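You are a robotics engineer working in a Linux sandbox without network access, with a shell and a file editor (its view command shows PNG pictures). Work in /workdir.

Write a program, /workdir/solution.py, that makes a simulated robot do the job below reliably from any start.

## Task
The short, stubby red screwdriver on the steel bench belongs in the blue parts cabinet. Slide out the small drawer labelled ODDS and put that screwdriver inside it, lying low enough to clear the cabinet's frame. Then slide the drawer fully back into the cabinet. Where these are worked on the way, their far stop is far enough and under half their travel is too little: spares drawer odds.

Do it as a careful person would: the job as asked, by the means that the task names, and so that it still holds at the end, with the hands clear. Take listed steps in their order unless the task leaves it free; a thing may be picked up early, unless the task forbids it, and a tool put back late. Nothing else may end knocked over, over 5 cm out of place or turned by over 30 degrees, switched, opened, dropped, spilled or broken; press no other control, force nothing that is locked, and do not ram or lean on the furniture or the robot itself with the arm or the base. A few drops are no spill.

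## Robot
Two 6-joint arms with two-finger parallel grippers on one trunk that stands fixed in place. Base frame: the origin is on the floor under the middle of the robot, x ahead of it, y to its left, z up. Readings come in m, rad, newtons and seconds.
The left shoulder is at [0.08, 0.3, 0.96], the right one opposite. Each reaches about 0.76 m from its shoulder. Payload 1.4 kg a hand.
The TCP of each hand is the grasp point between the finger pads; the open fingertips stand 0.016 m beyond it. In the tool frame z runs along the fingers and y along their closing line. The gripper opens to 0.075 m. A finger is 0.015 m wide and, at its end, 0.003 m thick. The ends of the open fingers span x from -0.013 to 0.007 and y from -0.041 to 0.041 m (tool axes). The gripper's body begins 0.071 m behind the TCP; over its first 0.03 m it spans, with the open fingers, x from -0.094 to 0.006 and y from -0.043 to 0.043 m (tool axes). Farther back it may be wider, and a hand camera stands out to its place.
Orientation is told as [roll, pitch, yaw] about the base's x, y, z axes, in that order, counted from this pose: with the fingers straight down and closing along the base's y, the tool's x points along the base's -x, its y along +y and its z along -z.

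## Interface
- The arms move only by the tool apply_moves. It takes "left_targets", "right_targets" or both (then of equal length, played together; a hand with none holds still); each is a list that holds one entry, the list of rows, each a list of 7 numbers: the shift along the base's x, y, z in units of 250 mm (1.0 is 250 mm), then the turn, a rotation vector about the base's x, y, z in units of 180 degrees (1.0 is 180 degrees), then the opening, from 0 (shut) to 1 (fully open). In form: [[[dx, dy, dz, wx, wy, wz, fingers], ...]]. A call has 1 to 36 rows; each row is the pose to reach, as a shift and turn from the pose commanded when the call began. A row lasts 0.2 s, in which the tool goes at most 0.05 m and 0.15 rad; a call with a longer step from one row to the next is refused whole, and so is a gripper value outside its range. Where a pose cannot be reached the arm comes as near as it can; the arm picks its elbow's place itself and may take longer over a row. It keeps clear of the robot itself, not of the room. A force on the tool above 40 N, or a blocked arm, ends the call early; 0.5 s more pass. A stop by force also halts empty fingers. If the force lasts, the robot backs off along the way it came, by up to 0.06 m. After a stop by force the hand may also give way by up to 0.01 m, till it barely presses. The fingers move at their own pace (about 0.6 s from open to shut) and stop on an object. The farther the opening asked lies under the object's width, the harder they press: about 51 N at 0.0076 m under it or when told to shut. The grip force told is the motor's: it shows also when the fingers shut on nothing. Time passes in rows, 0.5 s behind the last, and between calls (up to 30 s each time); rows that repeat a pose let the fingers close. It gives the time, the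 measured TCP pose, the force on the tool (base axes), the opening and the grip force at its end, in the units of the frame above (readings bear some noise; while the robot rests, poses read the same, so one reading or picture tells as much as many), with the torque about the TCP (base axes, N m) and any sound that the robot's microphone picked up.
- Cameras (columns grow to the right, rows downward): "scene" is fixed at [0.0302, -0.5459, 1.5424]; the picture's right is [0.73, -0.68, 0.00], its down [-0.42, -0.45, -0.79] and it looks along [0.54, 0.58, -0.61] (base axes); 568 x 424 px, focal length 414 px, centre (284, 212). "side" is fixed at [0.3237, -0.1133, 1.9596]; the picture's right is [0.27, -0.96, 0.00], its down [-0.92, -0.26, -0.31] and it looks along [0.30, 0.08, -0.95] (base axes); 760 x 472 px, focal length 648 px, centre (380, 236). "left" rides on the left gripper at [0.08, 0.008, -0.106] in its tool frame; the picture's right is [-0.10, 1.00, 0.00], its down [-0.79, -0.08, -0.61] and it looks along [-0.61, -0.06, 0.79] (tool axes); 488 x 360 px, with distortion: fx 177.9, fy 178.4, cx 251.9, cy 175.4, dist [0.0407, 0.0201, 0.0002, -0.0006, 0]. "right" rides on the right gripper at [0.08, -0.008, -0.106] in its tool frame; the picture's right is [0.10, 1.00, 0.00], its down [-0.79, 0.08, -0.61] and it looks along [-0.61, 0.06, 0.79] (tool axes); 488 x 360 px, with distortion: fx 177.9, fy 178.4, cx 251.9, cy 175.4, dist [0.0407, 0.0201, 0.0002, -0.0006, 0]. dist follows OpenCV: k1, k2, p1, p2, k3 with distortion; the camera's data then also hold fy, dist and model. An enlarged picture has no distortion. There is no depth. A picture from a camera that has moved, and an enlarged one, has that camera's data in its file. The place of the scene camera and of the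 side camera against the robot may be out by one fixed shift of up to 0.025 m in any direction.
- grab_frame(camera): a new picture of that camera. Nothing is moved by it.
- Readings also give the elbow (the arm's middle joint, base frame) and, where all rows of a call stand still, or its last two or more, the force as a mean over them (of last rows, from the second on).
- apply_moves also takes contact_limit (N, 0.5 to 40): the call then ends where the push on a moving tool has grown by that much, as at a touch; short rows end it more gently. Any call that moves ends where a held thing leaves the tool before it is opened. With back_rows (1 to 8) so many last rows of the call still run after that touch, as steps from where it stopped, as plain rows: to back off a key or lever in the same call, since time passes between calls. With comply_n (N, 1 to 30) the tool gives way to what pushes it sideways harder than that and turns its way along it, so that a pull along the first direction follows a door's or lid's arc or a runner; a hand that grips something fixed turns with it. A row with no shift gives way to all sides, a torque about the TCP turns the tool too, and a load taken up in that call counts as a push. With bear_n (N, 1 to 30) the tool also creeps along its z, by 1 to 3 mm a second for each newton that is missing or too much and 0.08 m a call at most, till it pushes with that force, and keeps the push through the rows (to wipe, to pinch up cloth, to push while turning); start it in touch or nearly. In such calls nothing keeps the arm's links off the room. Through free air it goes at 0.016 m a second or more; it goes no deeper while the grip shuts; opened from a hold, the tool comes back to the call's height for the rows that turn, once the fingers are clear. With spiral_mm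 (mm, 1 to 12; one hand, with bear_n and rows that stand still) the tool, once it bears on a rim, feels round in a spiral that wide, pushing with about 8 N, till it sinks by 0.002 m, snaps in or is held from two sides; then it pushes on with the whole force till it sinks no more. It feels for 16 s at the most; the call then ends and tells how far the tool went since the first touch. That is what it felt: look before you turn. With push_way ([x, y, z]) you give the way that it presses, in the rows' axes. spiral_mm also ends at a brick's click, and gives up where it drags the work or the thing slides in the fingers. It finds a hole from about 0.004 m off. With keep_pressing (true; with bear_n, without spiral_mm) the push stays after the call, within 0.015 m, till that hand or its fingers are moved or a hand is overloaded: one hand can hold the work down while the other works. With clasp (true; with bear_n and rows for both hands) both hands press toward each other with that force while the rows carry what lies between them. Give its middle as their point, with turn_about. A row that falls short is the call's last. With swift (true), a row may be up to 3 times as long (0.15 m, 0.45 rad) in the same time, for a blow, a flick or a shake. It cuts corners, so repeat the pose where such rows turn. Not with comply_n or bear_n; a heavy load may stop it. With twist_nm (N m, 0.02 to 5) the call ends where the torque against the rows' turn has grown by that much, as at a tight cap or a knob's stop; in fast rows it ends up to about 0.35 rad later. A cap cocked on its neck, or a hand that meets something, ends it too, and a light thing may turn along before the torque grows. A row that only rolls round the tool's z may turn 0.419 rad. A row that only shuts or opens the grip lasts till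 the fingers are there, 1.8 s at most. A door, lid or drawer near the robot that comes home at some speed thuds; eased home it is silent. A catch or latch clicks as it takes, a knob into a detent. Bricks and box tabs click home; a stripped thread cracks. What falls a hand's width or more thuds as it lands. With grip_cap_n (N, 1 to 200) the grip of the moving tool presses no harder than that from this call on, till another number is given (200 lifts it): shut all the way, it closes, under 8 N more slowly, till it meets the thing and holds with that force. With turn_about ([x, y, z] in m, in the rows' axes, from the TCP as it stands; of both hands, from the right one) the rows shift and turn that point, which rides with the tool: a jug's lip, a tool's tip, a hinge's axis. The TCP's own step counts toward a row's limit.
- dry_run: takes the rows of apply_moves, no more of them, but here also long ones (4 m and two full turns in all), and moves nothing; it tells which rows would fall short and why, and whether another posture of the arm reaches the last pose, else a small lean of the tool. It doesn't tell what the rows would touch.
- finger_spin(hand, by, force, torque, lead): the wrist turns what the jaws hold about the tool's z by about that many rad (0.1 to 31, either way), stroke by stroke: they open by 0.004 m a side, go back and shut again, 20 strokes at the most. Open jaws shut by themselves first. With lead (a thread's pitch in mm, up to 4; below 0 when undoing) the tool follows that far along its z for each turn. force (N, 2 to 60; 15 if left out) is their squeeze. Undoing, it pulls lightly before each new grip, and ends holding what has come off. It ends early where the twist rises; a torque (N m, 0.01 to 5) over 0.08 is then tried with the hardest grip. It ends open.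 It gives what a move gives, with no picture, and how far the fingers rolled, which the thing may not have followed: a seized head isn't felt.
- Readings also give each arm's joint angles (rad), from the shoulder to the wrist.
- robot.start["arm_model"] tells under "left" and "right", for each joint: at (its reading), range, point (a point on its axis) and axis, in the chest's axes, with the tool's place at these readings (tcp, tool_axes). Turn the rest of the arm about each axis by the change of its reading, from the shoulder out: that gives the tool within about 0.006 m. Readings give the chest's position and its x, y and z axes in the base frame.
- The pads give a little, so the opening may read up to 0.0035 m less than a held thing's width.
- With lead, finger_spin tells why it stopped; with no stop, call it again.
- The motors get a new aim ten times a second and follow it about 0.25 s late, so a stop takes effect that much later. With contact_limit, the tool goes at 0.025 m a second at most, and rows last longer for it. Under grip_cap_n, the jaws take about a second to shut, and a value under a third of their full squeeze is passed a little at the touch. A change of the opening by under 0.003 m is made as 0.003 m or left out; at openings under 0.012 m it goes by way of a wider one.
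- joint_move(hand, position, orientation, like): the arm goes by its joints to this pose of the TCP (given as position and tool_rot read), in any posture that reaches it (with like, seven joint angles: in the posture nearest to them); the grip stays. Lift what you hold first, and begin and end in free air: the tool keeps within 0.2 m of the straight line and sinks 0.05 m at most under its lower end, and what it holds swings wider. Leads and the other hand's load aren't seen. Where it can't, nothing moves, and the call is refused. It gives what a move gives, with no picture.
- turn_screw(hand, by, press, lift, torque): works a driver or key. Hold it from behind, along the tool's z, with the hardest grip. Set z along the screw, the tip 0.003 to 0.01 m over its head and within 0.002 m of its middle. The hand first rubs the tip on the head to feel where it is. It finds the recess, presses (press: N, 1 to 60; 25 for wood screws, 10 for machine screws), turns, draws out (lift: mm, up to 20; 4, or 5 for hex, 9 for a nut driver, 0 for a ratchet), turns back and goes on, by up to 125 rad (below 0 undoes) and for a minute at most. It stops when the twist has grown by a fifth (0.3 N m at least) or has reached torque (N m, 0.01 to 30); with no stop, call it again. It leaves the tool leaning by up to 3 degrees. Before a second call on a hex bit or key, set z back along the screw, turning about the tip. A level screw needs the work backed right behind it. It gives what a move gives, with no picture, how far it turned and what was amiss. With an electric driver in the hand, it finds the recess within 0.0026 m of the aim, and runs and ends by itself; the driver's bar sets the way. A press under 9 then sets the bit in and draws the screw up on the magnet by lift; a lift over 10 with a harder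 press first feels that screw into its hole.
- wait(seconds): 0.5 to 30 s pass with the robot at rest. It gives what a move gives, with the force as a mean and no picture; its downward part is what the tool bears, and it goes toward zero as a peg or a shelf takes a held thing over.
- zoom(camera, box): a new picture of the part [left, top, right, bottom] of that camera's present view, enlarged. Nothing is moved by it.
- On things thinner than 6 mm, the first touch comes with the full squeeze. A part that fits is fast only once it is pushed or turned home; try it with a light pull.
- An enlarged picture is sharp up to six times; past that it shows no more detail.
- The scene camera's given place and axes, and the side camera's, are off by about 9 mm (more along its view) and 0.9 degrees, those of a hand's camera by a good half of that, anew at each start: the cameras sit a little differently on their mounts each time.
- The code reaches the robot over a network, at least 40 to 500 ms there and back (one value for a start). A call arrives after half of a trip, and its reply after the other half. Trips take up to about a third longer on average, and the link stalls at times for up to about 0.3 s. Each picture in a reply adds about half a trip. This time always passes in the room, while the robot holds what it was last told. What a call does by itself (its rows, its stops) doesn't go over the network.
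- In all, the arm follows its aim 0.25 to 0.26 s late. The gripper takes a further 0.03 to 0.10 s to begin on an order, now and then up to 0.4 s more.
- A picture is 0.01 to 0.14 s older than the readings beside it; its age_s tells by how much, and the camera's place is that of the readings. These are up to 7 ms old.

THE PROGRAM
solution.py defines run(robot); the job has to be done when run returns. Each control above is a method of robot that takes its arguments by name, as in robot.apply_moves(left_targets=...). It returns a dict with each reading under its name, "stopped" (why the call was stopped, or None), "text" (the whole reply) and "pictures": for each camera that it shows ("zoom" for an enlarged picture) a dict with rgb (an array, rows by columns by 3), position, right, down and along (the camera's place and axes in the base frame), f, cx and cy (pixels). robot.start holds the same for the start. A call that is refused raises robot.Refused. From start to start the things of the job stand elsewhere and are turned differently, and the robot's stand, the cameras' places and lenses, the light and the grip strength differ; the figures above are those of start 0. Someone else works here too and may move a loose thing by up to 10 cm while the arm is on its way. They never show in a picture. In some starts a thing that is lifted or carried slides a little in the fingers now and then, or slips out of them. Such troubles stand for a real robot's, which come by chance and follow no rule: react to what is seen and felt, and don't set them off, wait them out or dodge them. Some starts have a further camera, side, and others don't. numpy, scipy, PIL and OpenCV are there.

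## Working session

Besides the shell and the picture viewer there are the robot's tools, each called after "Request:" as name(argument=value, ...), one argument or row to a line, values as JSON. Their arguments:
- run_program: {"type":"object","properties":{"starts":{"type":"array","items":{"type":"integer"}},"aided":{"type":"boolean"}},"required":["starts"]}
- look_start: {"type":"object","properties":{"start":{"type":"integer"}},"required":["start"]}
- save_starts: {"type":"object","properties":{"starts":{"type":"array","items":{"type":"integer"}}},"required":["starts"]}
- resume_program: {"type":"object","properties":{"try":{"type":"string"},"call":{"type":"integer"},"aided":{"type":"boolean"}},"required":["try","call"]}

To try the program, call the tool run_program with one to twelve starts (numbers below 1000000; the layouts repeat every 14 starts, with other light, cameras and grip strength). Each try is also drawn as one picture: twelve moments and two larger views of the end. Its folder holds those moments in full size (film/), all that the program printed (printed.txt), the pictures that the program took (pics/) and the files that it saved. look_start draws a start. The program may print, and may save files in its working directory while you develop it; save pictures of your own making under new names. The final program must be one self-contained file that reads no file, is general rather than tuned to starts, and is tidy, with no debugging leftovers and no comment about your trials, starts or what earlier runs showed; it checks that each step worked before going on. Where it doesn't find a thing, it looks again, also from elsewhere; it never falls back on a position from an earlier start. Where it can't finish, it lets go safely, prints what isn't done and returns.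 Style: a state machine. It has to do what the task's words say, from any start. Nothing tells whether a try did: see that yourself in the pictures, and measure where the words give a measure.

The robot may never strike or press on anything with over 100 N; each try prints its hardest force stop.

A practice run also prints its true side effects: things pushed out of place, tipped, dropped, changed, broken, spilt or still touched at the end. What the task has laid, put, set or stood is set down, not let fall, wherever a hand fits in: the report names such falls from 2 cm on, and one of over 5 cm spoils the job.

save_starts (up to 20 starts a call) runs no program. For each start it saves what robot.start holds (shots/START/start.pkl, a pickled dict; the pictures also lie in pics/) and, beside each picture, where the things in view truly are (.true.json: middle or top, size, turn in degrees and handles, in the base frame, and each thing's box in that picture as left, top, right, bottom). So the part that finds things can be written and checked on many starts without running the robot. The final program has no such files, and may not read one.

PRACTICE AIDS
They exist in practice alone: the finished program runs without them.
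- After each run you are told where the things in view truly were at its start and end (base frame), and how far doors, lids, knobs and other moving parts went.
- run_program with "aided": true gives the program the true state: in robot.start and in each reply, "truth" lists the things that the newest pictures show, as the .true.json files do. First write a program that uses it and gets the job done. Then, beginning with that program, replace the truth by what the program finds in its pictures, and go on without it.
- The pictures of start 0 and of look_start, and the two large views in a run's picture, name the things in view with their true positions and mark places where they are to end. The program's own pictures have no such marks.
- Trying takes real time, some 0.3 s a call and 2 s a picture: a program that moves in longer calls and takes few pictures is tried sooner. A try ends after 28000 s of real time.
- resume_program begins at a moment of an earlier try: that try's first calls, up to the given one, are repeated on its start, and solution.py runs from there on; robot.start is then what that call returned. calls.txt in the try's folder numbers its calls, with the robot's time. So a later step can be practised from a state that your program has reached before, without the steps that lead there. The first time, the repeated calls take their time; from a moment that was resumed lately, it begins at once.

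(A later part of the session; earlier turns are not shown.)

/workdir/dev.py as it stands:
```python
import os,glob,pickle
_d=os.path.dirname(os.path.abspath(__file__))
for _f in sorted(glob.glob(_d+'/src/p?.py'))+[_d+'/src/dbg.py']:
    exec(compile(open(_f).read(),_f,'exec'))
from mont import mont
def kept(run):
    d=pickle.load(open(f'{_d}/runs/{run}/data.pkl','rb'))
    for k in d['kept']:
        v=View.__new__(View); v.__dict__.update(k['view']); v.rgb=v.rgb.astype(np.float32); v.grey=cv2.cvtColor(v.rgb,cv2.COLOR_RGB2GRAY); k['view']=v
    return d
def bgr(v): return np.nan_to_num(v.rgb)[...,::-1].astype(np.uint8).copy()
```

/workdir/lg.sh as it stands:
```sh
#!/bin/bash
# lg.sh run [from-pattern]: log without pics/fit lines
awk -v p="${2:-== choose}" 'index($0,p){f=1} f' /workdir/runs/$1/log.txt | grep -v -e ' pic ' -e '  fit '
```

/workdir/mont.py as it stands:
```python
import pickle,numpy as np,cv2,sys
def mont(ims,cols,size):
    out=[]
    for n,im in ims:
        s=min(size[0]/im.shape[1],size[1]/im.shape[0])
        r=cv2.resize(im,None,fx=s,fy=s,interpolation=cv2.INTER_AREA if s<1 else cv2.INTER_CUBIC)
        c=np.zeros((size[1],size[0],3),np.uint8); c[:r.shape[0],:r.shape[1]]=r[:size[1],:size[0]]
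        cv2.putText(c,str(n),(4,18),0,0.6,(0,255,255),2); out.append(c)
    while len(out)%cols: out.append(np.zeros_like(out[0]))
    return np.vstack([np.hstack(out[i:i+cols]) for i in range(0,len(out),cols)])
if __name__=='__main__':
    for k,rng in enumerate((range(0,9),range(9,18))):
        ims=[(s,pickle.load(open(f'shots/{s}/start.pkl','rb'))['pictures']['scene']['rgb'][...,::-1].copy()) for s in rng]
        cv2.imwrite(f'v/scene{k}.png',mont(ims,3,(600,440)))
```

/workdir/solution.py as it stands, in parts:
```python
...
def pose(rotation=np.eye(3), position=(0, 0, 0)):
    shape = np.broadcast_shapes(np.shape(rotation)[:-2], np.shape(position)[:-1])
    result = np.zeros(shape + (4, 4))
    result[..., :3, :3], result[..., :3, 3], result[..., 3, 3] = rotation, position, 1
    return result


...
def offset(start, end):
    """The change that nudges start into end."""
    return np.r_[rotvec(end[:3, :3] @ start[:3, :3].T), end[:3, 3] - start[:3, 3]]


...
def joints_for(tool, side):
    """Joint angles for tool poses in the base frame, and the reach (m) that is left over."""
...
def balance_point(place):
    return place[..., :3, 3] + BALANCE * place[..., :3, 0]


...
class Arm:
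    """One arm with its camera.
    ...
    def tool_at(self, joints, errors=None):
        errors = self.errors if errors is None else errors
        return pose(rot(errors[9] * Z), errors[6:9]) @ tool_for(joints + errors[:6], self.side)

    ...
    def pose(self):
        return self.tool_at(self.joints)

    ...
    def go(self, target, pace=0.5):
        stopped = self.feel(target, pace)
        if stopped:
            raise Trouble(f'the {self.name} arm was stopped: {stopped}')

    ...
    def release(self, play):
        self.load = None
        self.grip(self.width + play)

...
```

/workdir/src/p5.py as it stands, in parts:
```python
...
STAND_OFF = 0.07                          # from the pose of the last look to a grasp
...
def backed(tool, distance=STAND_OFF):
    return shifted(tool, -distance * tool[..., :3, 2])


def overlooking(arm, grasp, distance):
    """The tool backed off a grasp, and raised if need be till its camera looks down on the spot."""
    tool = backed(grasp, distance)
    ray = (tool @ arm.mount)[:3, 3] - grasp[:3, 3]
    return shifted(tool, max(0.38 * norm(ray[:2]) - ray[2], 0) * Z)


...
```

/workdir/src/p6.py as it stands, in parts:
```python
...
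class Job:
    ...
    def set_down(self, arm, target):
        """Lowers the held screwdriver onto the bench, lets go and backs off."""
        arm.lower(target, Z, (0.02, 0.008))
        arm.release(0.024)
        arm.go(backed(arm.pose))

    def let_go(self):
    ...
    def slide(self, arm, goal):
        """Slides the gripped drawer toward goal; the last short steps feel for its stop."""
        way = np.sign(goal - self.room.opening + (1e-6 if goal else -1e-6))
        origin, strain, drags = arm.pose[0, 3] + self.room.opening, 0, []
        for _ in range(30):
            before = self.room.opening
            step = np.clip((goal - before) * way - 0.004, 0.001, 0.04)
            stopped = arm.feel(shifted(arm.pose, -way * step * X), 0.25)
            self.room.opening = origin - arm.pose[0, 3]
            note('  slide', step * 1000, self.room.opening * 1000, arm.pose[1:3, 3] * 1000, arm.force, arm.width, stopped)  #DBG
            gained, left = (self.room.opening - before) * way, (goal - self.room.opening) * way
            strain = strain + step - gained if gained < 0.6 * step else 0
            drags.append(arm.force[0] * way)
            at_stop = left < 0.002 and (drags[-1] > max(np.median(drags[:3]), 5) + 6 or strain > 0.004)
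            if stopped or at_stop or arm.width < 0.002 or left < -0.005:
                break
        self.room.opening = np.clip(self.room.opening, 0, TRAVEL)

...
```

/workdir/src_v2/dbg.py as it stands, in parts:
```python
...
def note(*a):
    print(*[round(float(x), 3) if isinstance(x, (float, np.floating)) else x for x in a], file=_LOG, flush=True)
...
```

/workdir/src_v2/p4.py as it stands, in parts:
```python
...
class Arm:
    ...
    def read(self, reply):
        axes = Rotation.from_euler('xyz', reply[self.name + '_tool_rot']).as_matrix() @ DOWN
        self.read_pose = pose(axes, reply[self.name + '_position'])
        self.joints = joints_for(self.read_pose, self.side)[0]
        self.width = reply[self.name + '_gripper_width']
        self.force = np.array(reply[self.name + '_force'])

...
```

```bash
cd /workdir && cat > sm.py <<'E'
import sys,re,glob,os
import numpy as np
AB=dict(survey='S',choose='',turn_screwdriver='T',open_drawer='O',take_shaft='G',put_in='P',check_drawer='C',shut_drawer='X',recover='r',search='?')
for d in sorted(sum([glob.glob(f'/workdir/runs/{p}*') for p in sys.argv[1:]],[])):
    L=open(d+'/log.txt').read()
    seq=''.join(AB.get(s,'<'+s+'>') for s in re.findall(r'== (\w+)',L))
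    f=lambda pat:[float(x) for x in re.findall(pat,L)]
    mount=f(r'mount .*\] ([\d.]+) [\d.]+\n'); sight=f(r'(?:sight|spot) ([\d.-]+)'); load=f(r'  load ([\d.-]+)')
    drop=f(r'placing ([\d.-]+)'); gap=f(r'placing [\d.-]+ ([\d.-]+)'); ind=f(r'in drawer ([\d.-]+)'); op=f(r'opening ([\d.-]+)'); route=f(r'route \d+ ([\d.e-]+)')
    F=[np.linalg.norm([float(x) for x in m.split()]) for m in re.findall(r'      \. \w [\d.]+ \[.*?\] \[(.*?)\]',L)]
    inn=[np.linalg.norm([float(x) for x in m.split()]) for m in re.findall(r'learn \w+ \[.*?\] \[(.*?)\]',L[L.find('== choose'):])]
    print(os.path.basename(d),seq,'mnt',np.round(mount,2),'sight',np.round(sorted(sight)[:3],2),'load',np.round(load,2),'drop',drop[-1:],'gap',gap[-1:],'in',np.round(ind,2),'op',np.round(op,1),'rt',min(route or [0]),'Fmax',round(max(F)),'inn',round(max(inn or [0])),'grip',f(r'gripped ([\d.]+)'))
    for m in re.findall(r'!! (.*)',L): print('      !!',m[:140])
E
python3 sm.py 009; ./lg.sh 009_start33 '== shut_drawer' | cut -c1-120;  ./lg.sh 009_start19 | grep -v '      \.' | head -50 | cut -c1-120
```

```text
009_start17 STOGPCX mnt [0.74 0.78] sight [0.44 0.5  0.58] load [0.61 0.53] drop [0.012] gap [0.006] in [0.56] op [124.6   0. ] rt 0.0 Fmax 17 inn 6 grip [0.035, 0.005]
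009_start19 STOGTGPCX mnt [0.78 0.81] sight [0.18 0.59 0.6 ] load [0.73 0.59] drop [0.012] gap [0.008] in [0.59] op [124.5   0. ] rt 0.0 Fmax 20 inn 9 grip [0.037, 0.035, 0.005]
009_start23 STOGPCX mnt [0.75 0.83] sight [0.56 0.62 0.63] load [0.71 0.63] drop [0.012] gap [0.007] in [0.51] op [1.249e+02 1.000e-01] rt 0.0 Fmax 24 inn 6 grip [0.035, 0.005]
009_start31 STOGPCX mnt [0.7  0.78] sight [0.52 0.58 0.63] load [0.7  0.57] drop [0.015] gap [0.008] in [0.63] op [1.247e+02 1.000e-01] rt 0.0 Fmax 17 inn 8 grip [0.035, 0.005]
009_start33 STOGPCX mnt [0.77 0.78] sight [0.61 0.63 0.68] load [0.56 0.53] drop [0.011] gap [0.005] in [0.64] op [124.6   0.7] rt 0.0 Fmax 16 inn 7 grip [0.037, 0.005]
009_start41 STOGPCX mnt [0.77 0.72] sight [0.56 0.57 0.64] load [0.66 0.57] drop [0.01] gap [0.005] in [0.54] op [ 1.251e+02 -1.000e-01] rt 0.0 Fmax 21 inn 7 grip [0.035, 0.005]
== shut_drawer
  route 2 0
      . r 219.5 [-1.1 -2.9 13.7] [ 0.1 -1.1  2.9] 40.0 
  learn right [-0.  -0.2 -0.4] [ 0.8 -2.4 -0.9] [0.4 1.  0.6]
      . r 222.0 [-2.5 -0.3 -3. ] [-3.  -1.2  1.7] 40.0 
      . r 223.5 [-0.6  0.3  1.1] [-3.5 -0.1  1.5] 40.0 
      . r 224.8 [0.8 0.1 0.1] [-5.1 -0.9  0.7] 40.0 
      . r 226.8 [0.6 0.1 0.3] [-3.4 -0.9  0.5] 5.8 
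  tab 0.006 [1.4 0.3 0.4] [-3.4 -0.9  0.5]
      . r 229.1 [-1.2  0.5  0.1] [-6.7 -1.5  1.1] 5.8 
  slide 40.0 85.769 [  0.8 -24. ] [-6.7 -1.5  1.1] 0.006 None
      . r 231.5 [-0.2 -0.6  0.4] [-7.6 -0.9  2. ] 5.8 
  slide 40.0 45.984 [  0.2 -23.6] [-7.6 -0.9  2. ] 0.006 None
      . r 233.9 [1.8 0.1 0.8] [-5.1 -1.2  0.4] 5.8 
  slide 40.0 4.231 [  0.4 -22.8] [-5.1 -1.2  0.4] 0.006 None
      . r 235.2 [-0.7  0.4 -0.2] [-8.7 -2.4  2. ] 5.8 
  slide 1.0 3.932 [  0.8 -23. ] [-8.7 -2.4  2. ] 0.006 None
      . r 236.6 [0.3 0.1 0.1] [-10.5  -2.2   1.7] 5.8 
  slide 1.0 2.613 [  0.9 -22.9] [-10.5  -2.2   1.7] 0.006 None
      . r 238.0 [-0.3  0.1 -0.1] [-10.1  -2.1   1.8] 5.8 
  slide 1.0 1.908 [  1. -23.] [-10.1  -2.1   1.8] 0.006 None
      . r 239.4 [0.  0.1 0.2] [-10.7  -1.5   1.5] 5.8 
  slide 1.0 0.9 [  1.1 -22.8] [-10.7  -1.5   1.5] 0.006 None
      . r 240.8 [ 0.2 -0.1 -0.4] [-12.8  -3.1   2.2] 5.8 
  slide 1.0 -0.31 [  1.  -23.2] [-12.8  -3.1   2.2] 0.006 None
      . r 243.3 [-0.1  0.2  0.8] [1.6 0.1 0.7] 55.8 
      . r 245.2 [  2.6  -2.  -19.4] [ 4.8  0.8 -3. ] 55.8 
      . r 247.3 [ 0.1 -0.   1.8] [ 8.9  2.1 -3.8] 74.9 
  learn right [-0.   0.1 -0. ] [ 0.3 -0.9 -1.9] [0.3 0.8 0.5]
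  opening 0.651
  route 1 0
      . r 255.0 [-1.1  0.9  6.2] [-0.5 -0.2 -1.3] 74.9 
== choose
  direct cost inf
== turn_screwdriver
  turn cost 2.601
  turn left 12.0 37.0 12.0 [-290.  100. -123.] 0.445
  route 1 0
  learn left [0.8 0.1 0.3] [ 7.3  4.6 -0.9] [1.4 1.  2.3]
  sight 0.7 [-316.5  139.1 -107.5] -98.453 7.208
  sight 0.665 [-315.9  137.2 -107.5] -98.628 7.454
  lower 0.015 [-1.3  9.3 12.1] [ 0.1 -0.1  1.7]
  lower 0.006 [-0.7  4.1  4.5] [0.2 1.3 2.3]
  lower 0 [ 0.6 -0.6  0.7] [ 0.5 -0.6  1.6]
  gripped 0.037
  route 2 0
  learn left [-0.1  0.7 -0.2] [-1.7 -4.3 -2. ] [0.8 0.7 0.6]
  lower 0.02 [-2.1 -1.   6.8] [ 5.2 -4.9  0. ]
  lower 0.008 [0.  0.  9.2] [ 5.1 -4.9 -0.5]
  lower 0 [ 0.6 -0.   4.9] [ 3.9 -4.3  0.9]
  lower 0 [0.1 0.6 4.2] [-2.8  2.2 -1. ]
  lower 0 [ 0.2 -0.1  4.3] [-0.8 -0.2  0. ]
  lower 0 [0.  0.1 0.1] [-3.7  3.5 -0.8]
  sight 0.684 [-293.1  102.  -107.5] -9.473 7.674
== choose
  direct cost 0.3
== open_drawer
  route 1 0
  route 1 0
  learn right [ 0.2  0.2 -0.2] [ 0.7 -0.4 -4. ] [0.3 0.6 0.4]
  tab 0.006 [ 0.4  0.7 -0.1] [-6.  -0.8  0.7]
  slide 40.0 35.852 [  0.7 -24.4] [9.8 2.4 0.6] 0.006 None
  slide 40.0 75.488 [  0.8 -24.7] [9.9 3.1 0. ] 0.006 None
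  slide 40.0 114.631 [  1. -25.] [ 8.2  2.2 -0.8] 0.006 None
  slide 6.369 121.226 [  1.2 -25.1] [7.8 3.4 0. ] 0.006 None
  slide 1.0 122.122 [  1.6 -25. ] [ 7.7  2.9 -0.8] 0.006 None
  slide 1.0 123.22 [  1.5 -25.1] [ 8.9  2.4 -0.3] 0.006 None
  slide 1.0 124.318 [  1.4 -25.1] [ 8.1  2.6 -0.9] 0.006 None
  slide 1.0 124.318 [  1.4 -25.1] [ 8.6  3.  -0.1] 0.006 None
  slide 1.0 125.618 [  1.5 -25.1] [10.7  2.  -0.2] 0.006 None
  slide 1.0 125.715 [  1.3 -25. ] [11.   3.  -0.6] 0.006 None
  slide 1.0 125.911 [  1.7 -24.8] [14.5  3.8 -0.7] 0.006 None
  slide 1.0 126.011 [  1.7 -24.8] [16.4  5.  -0.1] 0.006 None
  learn right [-0.  -0.3 -0.1] [-0.2  1.  -0.2] [0.4 1.1 0.7]
  opening 124.498
== choose
  direct cost 0.3
== take_shaft
  route 3 0
  learn right [ 0.   0.2 -0.3] [-0.7 -0.3  2.8] [0.6 0.7 0.8]
  sight 0.757 [-292.9  100.2 -107.5] -10.317 6.885
  sight 0.183 [-221.    50.2 -107.5] 116.203 8.0
```

```bash
cd /workdir && grep -B3 -A8 -E 'sight 0.4|spot 0.4' runs/009_start17/log.txt | grep -v '      \.' | cut -c1-120; cat runs/00[789]_*/log.txt | grep -E '  (sight|spot) ' | awk '{print $1, int($2*20)/20}' | sort | uniq -c
```

```text
      pic 18
  sight 0.445 [-293.5   59.7 -107.5] 29.73 8.0
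      pic 19
      pic 20
  spot 0.496 [-294.1   57.6 -107.5] 26.419
== choose
  direct cost 0.05
== open_drawer
  route 2 0
      pic 21
  fit 87 0.989 [ 0.1 -0.2  0.8] [-1.9  4.6  0.1]
  learn right [ 0.1 -0.2  0.8] [-0.8  6.   0.3] [0.3 0.5 0.3]
      1 sight 0.1
      1 sight 0.15
      1 sight 0.4
      1 sight 0.45
      1 sight 0.5
     11 sight 0.55
     24 sight 0.6
     23 sight 0.65
     25 sight 0.7
      8 sight 0.75
      1 spot 0.45
      2 spot 0.5
     15 spot 0.55
     20 spot 0.6
      9 spot 0.65
     14 spot 0.7
      3 spot 0.75
```

```bash
cd /workdir && cat > t19.py <<'E'
from dev import *
import dev,re,sys
run=sys.argv[1]; K=kept(run)['kept']; ims=[]
for i in sys.argv[2:]:
    ims.append((f'{run[4:]} {i}',bgr(K[int(i)]['view'])))
cv2.imwrite('v/a.png',mont(ims,3,(488,360)))
E
python3 t19.py 009_start17 15 16 17 18 19 20
```

```text
(no output)
```

View /workdir/v/a.png

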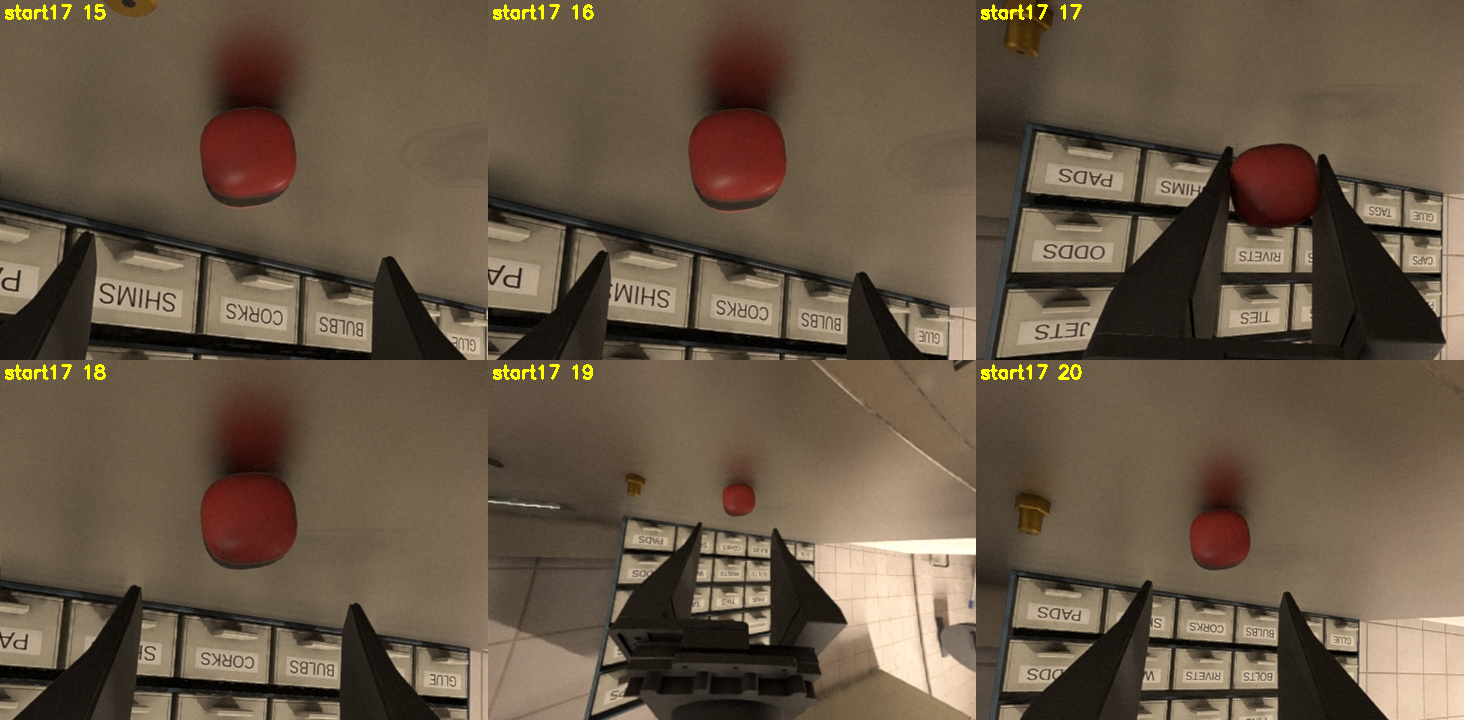

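```bash
cd /workdir && python3 - <<'E'
p=open('src/p5.py').read()
p=p.replace("max(0.38 * norm(ray[:2]) - ray[2], 0)","max(0.55 * norm(ray[:2]) - ray[2], 0)")
open('src/p5.py','w').write(p)
p=open('src/p6.py').read()
p=p.replace('''        arm.release(0.024)
        arm.go(backed(arm.pose))
''','''        arm.release(0.024)
        arm.go(overlooking(arm, arm.pose, STAND_OFF))
''')
p=p.replace('''            at_stop = left < 0.002 and (drags[-1] > max(np.median(drags[:3]), 5) + 6 or strain > 0.004)
''','''            excess = drags[-1] - max(np.median(drags[:4]), 5)
            at_stop = left < 0.002 and (excess > (6 if strain else 13) or strain > 0.004)
''')
open('src/p6.py','w').write(p)
open('src/stage.py','w').write('''
_send = Arm.send
_ST = dict(left=3, rng=None)
def _staged_send(self, tools, **options):
    if _ST['rng'] is None:
        _ST['rng'] = np.random.default_rng(int(abs(self.read_pose[0, 3]) * 1e6) + 1)
    rng = _ST['rng']
    start_x = self.pose[0, 3]
    far = self.load is not None and self.held_width < 0.02 and -0.3 < self.tool_at(joints_for(tools[-1], self.side)[0])[0, 3] and start_x < -0.14
    if self.load is not None and _ST['left'] and len(tools) > 7 and rng.random() < (0.55 if far else 0.15):
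        _ST['left'] -= 1
        n = min(len(tools), 33); k = int(rng.integers(n // 3, n))
        ch = np.array([offset(self.read_pose, t) for t in list(tools[:k + 2]) + [tools[:k + 2][-1]]])
        op = np.r_[np.zeros(len(ch) - 3), 1, 1, 1]
        r = self.robot.apply_moves(**{self.name + '_targets': [np.c_[ch[:, 3:] / .25, ch[:, :3] / np.pi, op].tolist()]})
        self.read(r); note('  STAGED DROP at', balance_point(self.pose @ self.load) * 1000)
        return _send(self, [self.read_pose] * 4)
    return _send(self, tools, **options)
Arm.send = _staged_send
''')
E
cat > build.sh <<'E'
#!/bin/bash
# build.sh dbg | stage | final
cd /workdir
case $1 in
final) cat src/p?.py | grep -v '#DBG$' > solution.py;;
stage) cat src/p?.py src/dbg.py ${2:-src/stage.py} > solution.py;;
*) cat src/p?.py src/dbg.py > solution.py;;
esac
python3 -m py_compile solution.py && wc -l solution.py
E
sed -i "s/    for m in re.findall(r'!! (.\*)',L): print('      !!',m\[:140\])/    for m in re.findall(r'(!! .*|STAGED.*|(?<=== search)[^=]*)',L): print('      ',(m if m[0]!='\\\\n' else ' ; '.join(re.findall('(?:spot|in drawer).*',m)))[:170])/" sm.py; tail -2 sm.py | cut -c1-200; ./build.sh stage
```

```text
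    print(os.path.basename(d),seq,'mnt',np.round(mount,2),'sight',np.round(sorted(sight)[:3],2),'load',np.round(load,2),'drop',drop[-1:],'gap',gap[-1:],'in',np.round(ind,2),'op',np.round(op,1),'rt',mi
    for m in re.findall(r'(!! .*|STAGED.*|(?<=== search)[^=]*)',L): print('      ',(m if m[0]!='\n' else ' ; '.join(re.findall('(?:spot|in drawer).*',m)))[:170])
1526 solution.py
```

Request:
run_program(
  starts=[100,101,102,103,104,105],
  aided=true,
)

```text
start 100: the program ran to its end; ended at 202 s after 135 calls; force stops 0; side effects: none; picture: runs/010_start100/film.png
truly, at the start (base frame, m): spares drawer odds middle [0.823, 0.018, 0.984], slid to 0.0 (shut 0.0, open 0.125); stubby screwdriver middle [0.559, 0.139, 0.896], turned -68.0 degrees; cross screwdriver middle [0.52, -0.22, 0.895], turned 20.0 degrees; tool drawer middle [0.488, 0.3, 0.758], slid to 0.0 (shut 0.0, open 0.384); parts drawer middle [0.488, -0.24, 0.758], slid to 0.0 (shut 0.0, open 0.384); rinse nozzle middle [0.5, -0.02, 0.89], turned 132.0 degrees
truly, at the end (base frame, m): spares drawer odds middle [0.822, 0.018, 0.984], slid to 0.0003 (shut 0.0, open 0.125); stubby screwdriver middle [0.832, -0.002, 0.983], turned -26.0 degrees; cross screwdriver middle [0.52, -0.22, 0.895], turned 20.0 degrees; tool drawer middle [0.488, 0.3, 0.758], slid to 0.0 (shut 0.0, open 0.384); parts drawer middle [0.488, -0.24, 0.758], slid to 0.0 (shut 0.0, open 0.384); rinse nozzle middle [0.5, -0.02, 0.89], turned 132.0 degrees
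truly, parts that move: spares drawer odds slides from 0 (shut) to 125 (open) mm: 0 at the start, 0 to 125 on the way, 0.3 at the end; tool drawer slides from 0 (shut) to 384 (open) mm: 0 at the start, 0 to 0 on the way, 0 at the end; parts drawer slides from 0 (shut) to 384 (open) mm: 0 at the start, 0 to 0 on the way, 0 at the end; spares drawer lamps slides from 0 (shut) to 125 (open) mm: 0 at the start, 0 to 0 on the way, 0 at the end; spares drawer tape slides from 0 (shut) to 125 (open) mm: 0 at the start, 0 to 0 on the way, 0 at the end; spares drawer o-rings slides from 0 (shut) to 125 (open) mm: 0 at the start, 0 to 0 on the way, 0 at the end; spares drawer springs slides from 0 (shut) to 125 (open) mm: 0 at the start, 0 to 0 on the way, 0 at the end; spares drawer ties slides from 0 (shut) to 125 (open) mm: 0 at the start, 0 to 0 on the way, 0 at the end
take_shaft: the screwdriver slipped out of the jaws
Done: the screwdriver lies in the ODDS drawer, and the drawer is shut.

start 101: the program ran to its end; ended at 223 s after 134 calls; force stops 0; side effects: none; picture: runs/010_start101/film.png
truly, at the start (base frame, m): spares drawer odds middle [0.873, -0.133, 0.984], slid to 0.0 (shut 0.0, open 0.125); stubby screwdriver middle [0.631, -0.073, 0.896], turned 37.0 degrees; cross screwdriver middle [0.5, -0.301, 0.895], turned 20.0 degrees; rinse nozzle middle [0.55, -0.17, 0.89], turned 132.0 degrees; parts drawer middle [0.538, -0.39, 0.758], slid to 0.0 (shut 0.0, open 0.384); tool drawer middle [0.538, 0.15, 0.758], slid to 0.0 (shut 0.0, open 0.384)
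truly, at the end (base frame, m): spares drawer odds middle [0.873, -0.133, 0.984], slid to 0.0 (shut 0.0, open 0.125); stubby screwdriver middle [0.898, -0.116, 0.983], turned 16.0 degrees; cross screwdriver middle [0.5, -0.301, 0.895], turned 20.0 degrees; rinse nozzle middle [0.55, -0.17, 0.89], turned 132.0 degrees; parts drawer middle [0.538, -0.39, 0.758], slid to 0.0 (shut 0.0, open 0.384); tool drawer middle [0.538, 0.15, 0.758], slid to 0.0 (shut 0.0, open 0.384)
truly, parts that move: spares drawer odds slides from 0 (shut) to 125 (open) mm: 0 at the start, 0 to 125 on the way, 0 at the end; parts drawer slides from 0 (shut) to 384 (open) mm: 0 at the start, 0 to 0 on the way, 0 at the end; tool drawer slides from 0 (shut) to 384 (open) mm: 0 at the start, 0 to 0 on the way, 0 at the end; spares drawer washers slides from 0 (shut) to 125 (open) mm: 0 at the start, 0 to 0 on the way, 0 at the end; spares drawer pins slides from 0 (shut) to 125 (open) mm: 0 at the start, 0 to 0 on the way, 0 at the end; spares drawer springs slides from 0 (shut) to 125 (open) mm: 0 at the start, 0 to 0 on the way, 0 at the end; spares drawer ties slides from 0 (shut) to 125 (open) mm: 0 at the start, 0 to 0 on the way, 0 at the end; spares drawer feet slides from 0 (shut) to 125 (open) mm: 0 at the start, 0 to 0 on the way, 0 at the end
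Done: the screwdriver lies in the ODDS drawer, and the drawer is shut.

start 102: the program ran to its end; ended at 428 s after 256 calls; force stops 0; side effects: none; picture: runs/010_start102/film.png
truly, at the start (base frame, m): spares drawer odds middle [0.823, 0.018, 0.984], slid to 0.0 (shut 0.0, open 0.125); stubby screwdriver middle [0.635, 0.187, 0.896], turned -17.0 degrees; cross screwdriver middle [0.45, -0.18, 0.895], turned 20.0 degrees; tool drawer middle [0.488, 0.3, 0.758], slid to 0.0 (shut 0.0, open 0.384); parts drawer middle [0.488, -0.24, 0.758], slid to 0.0 (shut 0.0, open 0.384); rinse nozzle middle [0.5, -0.02, 0.89], turned 132.0 degrees; squeegee middle [0.71, -0.29, 0.892], turned -70.0 degrees
truly, at the end (base frame, m): spares drawer odds middle [0.698, 0.018, 0.984], slid to 0.125 (shut 0.0, open 0.125); stubby screwdriver middle [0.413, 0.27, 0.896], turned 167.0 degrees; spares drawer odds top [0.695, 0.018, 0.966], turned -90.0 degrees; cross screwdriver middle [0.45, -0.18, 0.895], turned 20.0 degrees; tool drawer middle [0.488, 0.3, 0.758], slid to 0.0 (shut 0.0, open 0.384); parts drawer middle [0.488, -0.24, 0.758], slid to 0.0 (shut 0.0, open 0.384); rinse nozzle middle [0.5, -0.02, 0.89], turned 132.0 degrees
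truly, parts that move: spares drawer odds slides from 0 (shut) to 125 (open) mm: 0 at the start, 0 to 125 on the way, 125 at the end; tool drawer slides from 0 (shut) to 384 (open) mm: 0 at the start, 0 to 0 on the way, 0 at the end; parts drawer slides from 0 (shut) to 384 (open) mm: 0 at the start, 0 to 0 on the way, 0 at the end; spares drawer lamps slides from 0 (shut) to 125 (open) mm: 0 at the start, 0 to 0 on the way, 0 at the end; spares drawer tape slides from 0 (shut) to 125 (open) mm: 0 at the start, 0 to 0 on the way, 0 at the end; spares drawer o-rings slides from 0 (shut) to 125 (open) mm: 0 at the start, 0 to 0 on the way, 0 at the end; spares drawer springs slides from 0 (shut) to 125 (open) mm: 0 at the start, 0 to 0 on the way, 0 at the end; spares drawer ties slides from 0 (shut) to 125 (open) mm: 0 at the start, 0 to 0 on the way, 0 at the end
put_in: the screwdriver slipped out of the jaws
Not done: the screwdriver is not in the ODDS drawer, and the drawer is open.

start 103: the program ran to its end; ended at 424 s after 217 calls; force stops 0; side effects: none; picture: runs/010_start103/film.png
truly, at the start (base frame, m): spares drawer odds middle [0.873, -0.133, 0.984], slid to 0.0 (shut 0.0, open 0.125); stubby screwdriver middle [0.479, -0.015, 0.896], turned -99.0 degrees; spares drawer odds top [0.87, -0.132, 0.966], turned -90.0 degrees; cross screwdriver middle [0.5, -0.465, 0.895], turned 20.0 degrees; rinse nozzle middle [0.55, -0.17, 0.89], turned 132.0 degrees; parts drawer middle [0.538, -0.39, 0.758], slid to 0.0 (shut 0.0, open 0.384); tool drawer middle [0.538, 0.15, 0.758], slid to 0.0 (shut 0.0, open 0.384)
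truly, at the end (base frame, m): spares drawer odds middle [0.872, -0.133, 0.984], slid to 0.0006 (shut 0.0, open 0.125); stubby screwdriver middle [0.886, -0.111, 0.981], turned 28.0 degrees; spares drawer odds top [0.869, -0.132, 0.966], turned -90.0 degrees; cross screwdriver middle [0.5, -0.465, 0.895], turned 20.0 degrees; rinse nozzle middle [0.549, -0.174, 0.89], turned 136.0 degrees; parts drawer middle [0.538, -0.39, 0.758], slid to 0.0 (shut 0.0, open 0.384); tool drawer middle [0.538, 0.15, 0.758], slid to 0.0 (shut 0.0, open 0.384)
truly, parts that move: spares drawer odds slides from 0 (shut) to 125 (open) mm: 0 at the start, 0 to 125 on the way, 0.6 at the end; parts drawer slides from 0 (shut) to 384 (open) mm: 0 at the start, 0 to 0 on the way, 0 at the end; tool drawer slides from 0 (shut) to 384 (open) mm: 0 at the start, 0 to 0 on the way, 0 at the end; spares drawer washers slides from 0 (shut) to 125 (open) mm: 0 at the start, 0 to 0 on the way, 0 at the end; spares drawer springs slides from 0 (shut) to 125 (open) mm: 0 at the start, 0 to 0 on the way, 0 at the end; spares drawer pins slides from 0 (shut) to 125 (open) mm: 0 at the start, 0 to 0 on the way, 0 at the end; spares drawer seals slides from 0 (shut) to 125 (open) mm: 0 at the start, 0 to 0 on the way, 0 at the end; spares drawer jets slides from 0 (shut) to 125 (open) mm: -0 at the start, -0 to -0 on the way, -0 at the end
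put_in: the screwdriver slipped out of the jaws
Done: the screwdriver lies in the ODDS drawer, and the drawer is shut.

start 104: the program ran to its end; ended at 437 s after 327 calls; force stops 0; side effects: none; picture: runs/010_start104/film.png
truly, at the start (base frame, m): spares drawer odds middle [0.873, -0.083, 0.984], slid to 0.0 (shut 0.0, open 0.125); stubby screwdriver middle [0.542, 0.077, 0.896], turned -1.0 degrees; spares drawer odds top [0.87, -0.082, 0.966], turned -90.0 degrees; cross screwdriver middle [0.55, -0.32, 0.895], turned 20.0 degrees; parts drawer middle [0.538, -0.34, 0.758], slid to 0.0 (shut 0.0, open 0.384); tool drawer middle [0.538, 0.2, 0.758], slid to 0.0 (shut 0.0, open 0.384); rinse nozzle middle [0.55, -0.12, 0.89], turned 132.0 degrees
truly, at the end (base frame, m): spares drawer odds middle [0.872, -0.083, 0.984], slid to 0.0003 (shut 0.0, open 0.125); stubby screwdriver middle [0.768, 0.011, 0.922], turned 23.0 degrees; spares drawer odds top [0.87, -0.082, 0.966], turned -90.0 degrees; cross screwdriver middle [0.55, -0.32, 0.895], turned 20.0 degrees; rinse nozzle middle [0.55, -0.12, 0.89], turned 132.0 degrees; parts drawer middle [0.538, -0.34, 0.758], slid to 0.0 (shut 0.0, open 0.384); tool drawer middle [0.538, 0.2, 0.758], slid to 0.0 (shut 0.0, open 0.384)
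truly, parts that move: spares drawer odds slides from 0 (shut) to 125 (open) mm: 0 at the start, 0 to 125 on the way, 0.3 at the end; parts drawer slides from 0 (shut) to 384 (open) mm: 0 at the start, 0 to 0 on the way, 0 at the end; tool drawer slides from 0 (shut) to 384 (open) mm: 0 at the start, 0 to 0 on the way, 0 at the end; spares drawer springs slides from 0 (shut) to 125 (open) mm: 0 at the start, 0 to 0 on the way, 0 at the end; spares drawer ties slides from 0 (shut) to 125 (open) mm: 0 at the start, 0 to 0 on the way, 0 at the end; spares drawer knobs slides from 0 (shut) to 125 (open) mm: 0 at the start, 0 to 0 on the way, 0 at the end; spares drawer washers slides from 0 (shut) to 125 (open) mm: 0 at the start, 0 to 0 on the way, 0 at the end; spares drawer pins slides from 0 (shut) to 125 (open) mm: 0 at the start, 0 to 0 on the way, 0 at the end
take_shaft: the screwdriver slipped out of the jaws
put_in: the screwdriver slipped out of the jaws
turn_screwdriver: the screwdriver lies out of reach
search: the screwdriver is nowhere to be seen
search: the screwdriver is nowhere to be seen
search: the screwdriver is nowhere to be seen
search: the screwdriver is nowhere to be seen
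search: the screwdriver is nowhere to be seen
Not done: the screwdriver is not in the ODDS drawer.

start 105: the program ran to its end; ended at 190 s after 136 calls; force stops 0; side effects: none; picture: runs/010_start105/film.png
truly, at the start (base frame, m): spares drawer odds middle [0.823, 0.018, 0.984], slid to 0.0 (shut 0.0, open 0.125); stubby screwdriver middle [0.522, 0.203, 0.896], turned 13.0 degrees; cross screwdriver middle [0.45, -0.286, 0.895], turned 20.0 degrees; tool drawer middle [0.488, 0.3, 0.758], slid to 0.0 (shut 0.0, open 0.384); parts drawer middle [0.488, -0.24, 0.758], slid to 0.0 (shut 0.0, open 0.384); rinse nozzle middle [0.5, -0.02, 0.89], turned 132.0 degrees; squeegee middle [0.71, -0.396, 0.892], turned -70.0 degrees
truly, at the end (base frame, m): spares drawer odds middle [0.822, 0.018, 0.984], slid to 0.0003 (shut 0.0, open 0.125); stubby screwdriver middle [0.836, -0.006, 0.983], turned -22.0 degrees; cross screwdriver middle [0.45, -0.286, 0.895], turned 20.0 degrees; tool drawer middle [0.488, 0.3, 0.758], slid to 0.0 (shut 0.0, open 0.384); parts drawer middle [0.488, -0.24, 0.758], slid to 0.0 (shut 0.0, open 0.384); rinse nozzle middle [0.5, -0.02, 0.89], turned 132.0 degrees
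truly, parts that move: spares drawer odds slides from 0 (shut) to 125 (open) mm: 0 at the start, 0 to 125 on the way, 0.3 at the end; tool drawer slides from 0 (shut) to 384 (open) mm: 0 at the start, 0 to 0 on the way, 0 at the end; parts drawer slides from 0 (shut) to 384 (open) mm: 0 at the start, 0 to 0 on the way, 0 at the end; spares drawer lamps slides from 0 (shut) to 125 (open) mm: 0 at the start, 0 to 0 on the way, 0 at the end; spares drawer tape slides from 0 (shut) to 125 (open) mm: 0 at the start, 0 to 0 on the way, 0 at the end; spares drawer springs slides from 0 (shut) to 125 (open) mm: 0 at the start, 0 to 0 on the way, 0 at the end; spares drawer o-rings slides from 0 (shut) to 125 (open) mm: 0 at the start, 0 to 0 on the way, 0 at the end; spares drawer ties slides from 0 (shut) to 125 (open) mm: 0 at the start, 0 to 0 on the way, 0 at the end
take_shaft: the screwdriver slipped out of the jaws
Done: the screwdriver lies in the ODDS drawer, and the drawer is shut.
```

```bash
cd /workdir && python3 sm.py 010 | cut -c1-260; ./lg.sh 010_start102 'STAGED' | grep -v '      \.' | head -40 | cut -c1-120;  ./lg.sh 010_start103 'STAGED' | grep -v -e '      \.' -e slide -e learn | head -60 | cut -c1-120
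```

```text
010_start100 STOGr?GPCX mnt [0.76 0.81] sight [0.1  0.59 0.62] load [0.69 0.62] drop [0.014] gap [0.007] in [0.58] op [124.6   0.2] rt 0.0 Fmax 21 inn 7 grip [0.005, 0.005]
       !! the screwdriver slipped out of the jaws
       spot 0.671 [-257.2  139.7 -107.5] -67.435
010_start101 STOGPCX mnt [0.7  0.76] sight [0.59 0.67 0.7 ] load [0.69 0.57] drop [0.012] gap [0.006] in [0.55] op [124.7  -0.2] rt 0.0 Fmax 22 inn 6 grip [0.035, 0.005]
010_start102 STOGPr?T?T?T?T?T?T?T?T?T?T?T?T?T?T?T?T?T? mnt [0.74 0.8 ] sight [0.36 0.37 0.37] load [0.58] drop [0.015] gap [0.008] in [] op [125.3] rt 0.0 Fmax 17 inn 5 grip [0.036, 0.005]
       STAGED DROP at [-176.6   53.8   99.5]
       !! the screwdriver slipped out of the jaws
       spot 0.6 [-319.6  249.  -107.5] 166.941
       spot 0.589 [-319.9  248.3 -107.5] 166.535
       spot 0.592 [-319.9  248.3 -107.5] 167.287
       spot 0.595 [-320.2  247.9 -107.5] 166.272
       spot 0.585 [-320.2  247.8 -107.5] 166.228
       spot 0.592 [-320.1  247.5 -107.5] 167.29
       spot 0.583 [-320.8  248.  -107.5] 167.636
       spot 0.58 [-320.2  247.5 -107.5] 167.149
       spot 0.596 [-320.1  247.5 -107.5] 166.871
       spot 0.592 [-320.2  247.7 -107.5] 166.714
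       spot 0.589 [-320.3  247.8 -107.5] 167.014
       spot 0.601 [-320.   247.5 -107.5] 167.01
       spot 0.593 [-320.   247.4 -107.5] 167.057
       spot 0.585 [-320.   247.7 -107.5] 166.905
       spot 0.595 [-320.5  247.3 -107.5] 166.866
       spot 0.583 [-319.9  247.4 -107.5] 167.042
       spot 0.585 [-320.2  247.4 -107.5] 167.403
       spot 0.583 [-320.1  247.6 -107.5] 166.592
010_start103 STOGPr?TXTOGPCX mnt [0.67 0.78] sight [0.53 0.55 0.56] load [0.57 0.49 0.36] drop [0.014] gap [0.008] in [0.57] op [125.   -0.7 124.8   0.2] rt 0.0 Fmax 19 inn 7 grip [0.037, 0.005, 0.032, 0.005]
       STAGED DROP at [-183.2  -20.2   91.4]
       !! the screwdriver slipped out of the jaws
       spot 0.637 [-152.9   78.5 -107.5] 141.132
010_start104 STOGr?GPr?TXTr?r?r?r?r? mnt [0.71 0.79] sight [0.15 0.15 0.16] load [0.71] drop [0.015] gap [0.007] in [] op [ 1.25e+02 -1.00e-01] rt 0.0 Fmax 22 inn 6 grip [0.037, 0.005, 0.005]
       STAGED DROP at [-299.7   47.7  -73.7]
       !! the screwdriver slipped out of the jaws
       spot 0.783 [-295.7   49.2 -107.5] 11.167
       STAGED DROP at [-195.6    1.5   78.2]
       !! the screwdriver slipped out of the jaws
       spot 0.557 [ -28.1   95.  -107.5] 21.516
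       !! the screwdriver lies out of reach
       spot 0.169 [ -53.8   75.  -107.5] 172.463 ; spot 0.16 [ -55.6   70.9 -107.5] 164.681 ; spot 0.225 [ -25.2   85.4 -107.5] 9.868 ; spot 0.171 [ -51.2   75.7 -107.5] -178.29
       spot 0.168 [ -50.9   73.1 -107.5] 170.409 ; spot 0.209 [ -25.    85.5 -107.5] 9.969 ; spot 0.156 [ -56.    70.6 -107.5] 164.068 ; spot 0.163 [ -16.5  106.3 -107.5] 29.821
       spot 0.188 [ -55.5   67.9 -107.5] 160.376 ; spot 0.161 [ -55.7   70.3 -107.5] 161.551 ; spot 0.21 [ -25.3   85.6 -107.5] 9.981 ; spot 0.166 [ -50.5   76.3 -107.5] -179.23
       spot 0.175 [ -51.7   73.4 -107.5] 170.591 ; spot 0.217 [ -25.6   85.1 -107.5] 10.068 ; spot 0.153 [ -55.8   69.9 -107.5] 161.65 ; spot 0.167 [ -49.6   76.5 -107.5] -178.3
       spot 0.195 [ -24.5   94.1 -107.5] 27.215 ; spot 0.148 [ -55.8   70.5 -107.5] 165.591 ; spot 0.212 [ -25.3   85.6 -107.5] 9.904 ; spot 0.165 [ -50.1   76.4 -107.5] -177.34
010_start105 SOGr?GPCX mnt [0.71 0.83] sight [0.71 0.72 0.73] load [0.69 0.6 ] drop [0.011] gap [0.007] in [0.54] op [125.    0.5] rt 0.0 Fmax 23 inn 8 grip [0.005, 0.005]
       !! the screwdriver slipped out of the jaws
       spot 0.76 [-238.2  183.6 -107.5] 11.876
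  STAGED DROP at [-176.6   53.8   99.5]
!! the screwdriver slipped out of the jaws
== recover
== choose
== search
  route 1 0
  learn left [-0.  -0.   0.6] [ 3.3 -3.1  1.4] [0.5 0.8 0.7]
  spot 0.6 [-319.6  249.  -107.5] 166.941
== choose
  direct cost inf
== turn_screwdriver
  turn cost 27.616
  turn left -150.0 10.0 -60.0 [-320.  260. -123.] 42.168
  route 1 0
  sight 0.455 [-322.5  249.  -107.5] 167.921 8.0
  sight 0.369 [-322.5  247.8 -107.5] 164.889 4.464
  spot 0.361 [-322.6  247.8 -107.5] 165.032
  spot 0.371 [-322.5  248.1 -107.5] 164.517
== choose
== search
  route 1 0
  learn left [ 0.  -0.   0.3] [-0.  -1.4  0.2] [0.4 0.8 0.7]
  spot 0.589 [-319.9  248.3 -107.5] 166.535
== choose
  direct cost inf
== turn_screwdriver
  turn cost 27.357
  turn left -150.0 10.0 -60.0 [-320.  260. -123.] 42.199
  route 1 0
  sight 0.403 [-323.   248.3 -107.5] 167.519 7.615
  spot 0.393 [-322.9  248.4 -107.5] 168.007
  spot 0.384 [-322.8  248.3 -107.5] 167.6
== choose
== search
  route 1 0
  learn left [ 0.1 -0.1  0.2] [-0.3 -1.2 -0.5] [0.4 0.8 0.7]
  spot 0.592 [-319.9  248.3 -107.5] 167.287
== choose
  direct cost inf
== turn_screwdriver
  STAGED DROP at [-183.2  -20.2   91.4]
!! the screwdriver slipped out of the jaws
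== recover
== choose
== search
  route 1 0
  spot 0.637 [-152.9   78.5 -107.5] 141.132
== choose
  direct cost inf
== turn_screwdriver
  turn cost inf
== shut_drawer
  route 2 0
  tab 0.006 [0.6 0.4 0.1] [-3.8 -0.2  0.4]
  opening -0.737
== choose
  direct cost inf
== turn_screwdriver
  turn cost 19.762
  turn left -168.0 53.0 12.0 [-320.  140. -123.] 80.941
  route 1 0
  route 1 0
  sight 0.628 [-153.9   77.5 -107.5] 141.009 8.0
  sight 0.616 [-153.9   77.3 -107.5] 141.083 8.0
  lower 0.015 [-12.9   5.2   5.9] [-7.9  6.1 -1.5]
  lower 0.006 [-3.4  0.4  5.7] [-6.5  4.1 -0.2]
  lower 0 [-0.8 -0.8  0.2] [-6.9  3.9  0.1]
  gripped 0.032
  route 2 0
  lower 0.02 [-0.6  0.6 19.7] [ 6.1 -1.7  0.7]
  lower 0.008 [-0.4 -0.2  8.8] [ 5.7 -1.7 -0.1]
  lower 0 [-0.1 -0.   4.7] [ 3.7 -0.6 -0.7]
  lower 0 [-0.9  0.7  3.7] [-2.8  0.2 -1.5]
  lower 0 [ 0.2 -0.   3.2] [-3.5  1.9 -0.4]
  lower 0 [ 0.4  0.1 -1.3] [-5.9  1.8  0.3]
  sight 0.528 [-319.8  145.1 -107.5] 71.559 7.425
== choose
  direct cost 0.3
== open_drawer
  route 1 0
  route 1 0
  tab 0.006 [ 0.2  0.1 -0. ] [-7.7 -0.9  1. ]
  opening 124.843
== choose
  direct cost 0.3
== take_shaft
  route 3 0
  sight 0.563 [-316.   141.3 -107.5] 71.261 7.898
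  sight 0.552 [-316.4  141.3 -107.5] 71.401 8.0
  lower 0.015 [ -6.7 -11.7   6.2] [-5.3 -3.1 -1.6]
  lower 0.006 [-1.7 -2.5  5.9] [-5.1 -3.8 -0.3]
  lower 0 [1.5 0.8 1.1] [-5.3 -3.8 -1. ]
  gripped 0.005
== put_in
  load 0.494 [ 0.3 -0.6 -0.4] [ 0.3 -0.  -0.4]
  placing 0.014 0.008 0.023 [7. 0. 3.] 20.0 87.5 [-57.3  10.7  31.4]
  route 1 0
  load 0.365 [-0.5 -0.5 -0.6] [ 1.7  0.7 -1.8]
  placing 0.014 0.008 0.022 [7. 0. 3.] 20.0 87.5 [-57.2  11.3  31. ]
  lower 0.066 [-0.4 -1.4 62.1] [-7.1 -2.2 -2.1]
```

```bash
cd /workdir && grep -B1 -E 'sight 0.(455|369|403)|spot 0.6 ' runs/010_start102/log.txt | head -12; grep -B1 '  load' runs/010_start103/log.txt; grep -B1 'spot 0.557' runs/010_start104/log.txt
```

```text
      pic 29
  spot 0.6 [-319.6  249.  -107.5] 166.941
--
      pic 30
  sight 0.455 [-322.5  249.  -107.5] 167.921 8.0
--
      pic 31
  sight 0.369 [-322.5  247.8 -107.5] 164.889 4.464
--
      pic 38
  sight 0.403 [-323.   248.3 -107.5] 167.519 7.615
      pic 25
  load 0.574 [ 0.2 -0.3  1.5] [ 3.  -0.9 -3.2]
--
      pic 42
  load 0.494 [ 0.3 -0.6 -0.4] [ 0.3 -0.  -0.4]
--
      pic 44
  load 0.365 [-0.5 -0.5 -0.6] [ 1.7  0.7 -1.8]
      pic 34
  spot 0.557 [ -28.1   95.  -107.5] 21.516
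```

```bash
cd /workdir && cat > t19.py <<'E'
from dev import *
import sys
ims=[]
for a in sys.argv[1:]:
    if '_' in a: run=a; K=kept(run)['kept']
    else: ims.append((f'{run[4:]} {a}',bgr(K[int(a)]['view'])))
cv2.imwrite('v/a.png',mont(ims,3,(488,360)))
E
python3 t19.py 010_start102 29 30 31 010_start103 42 44 010_start104 34
```

```text
(no output)
```

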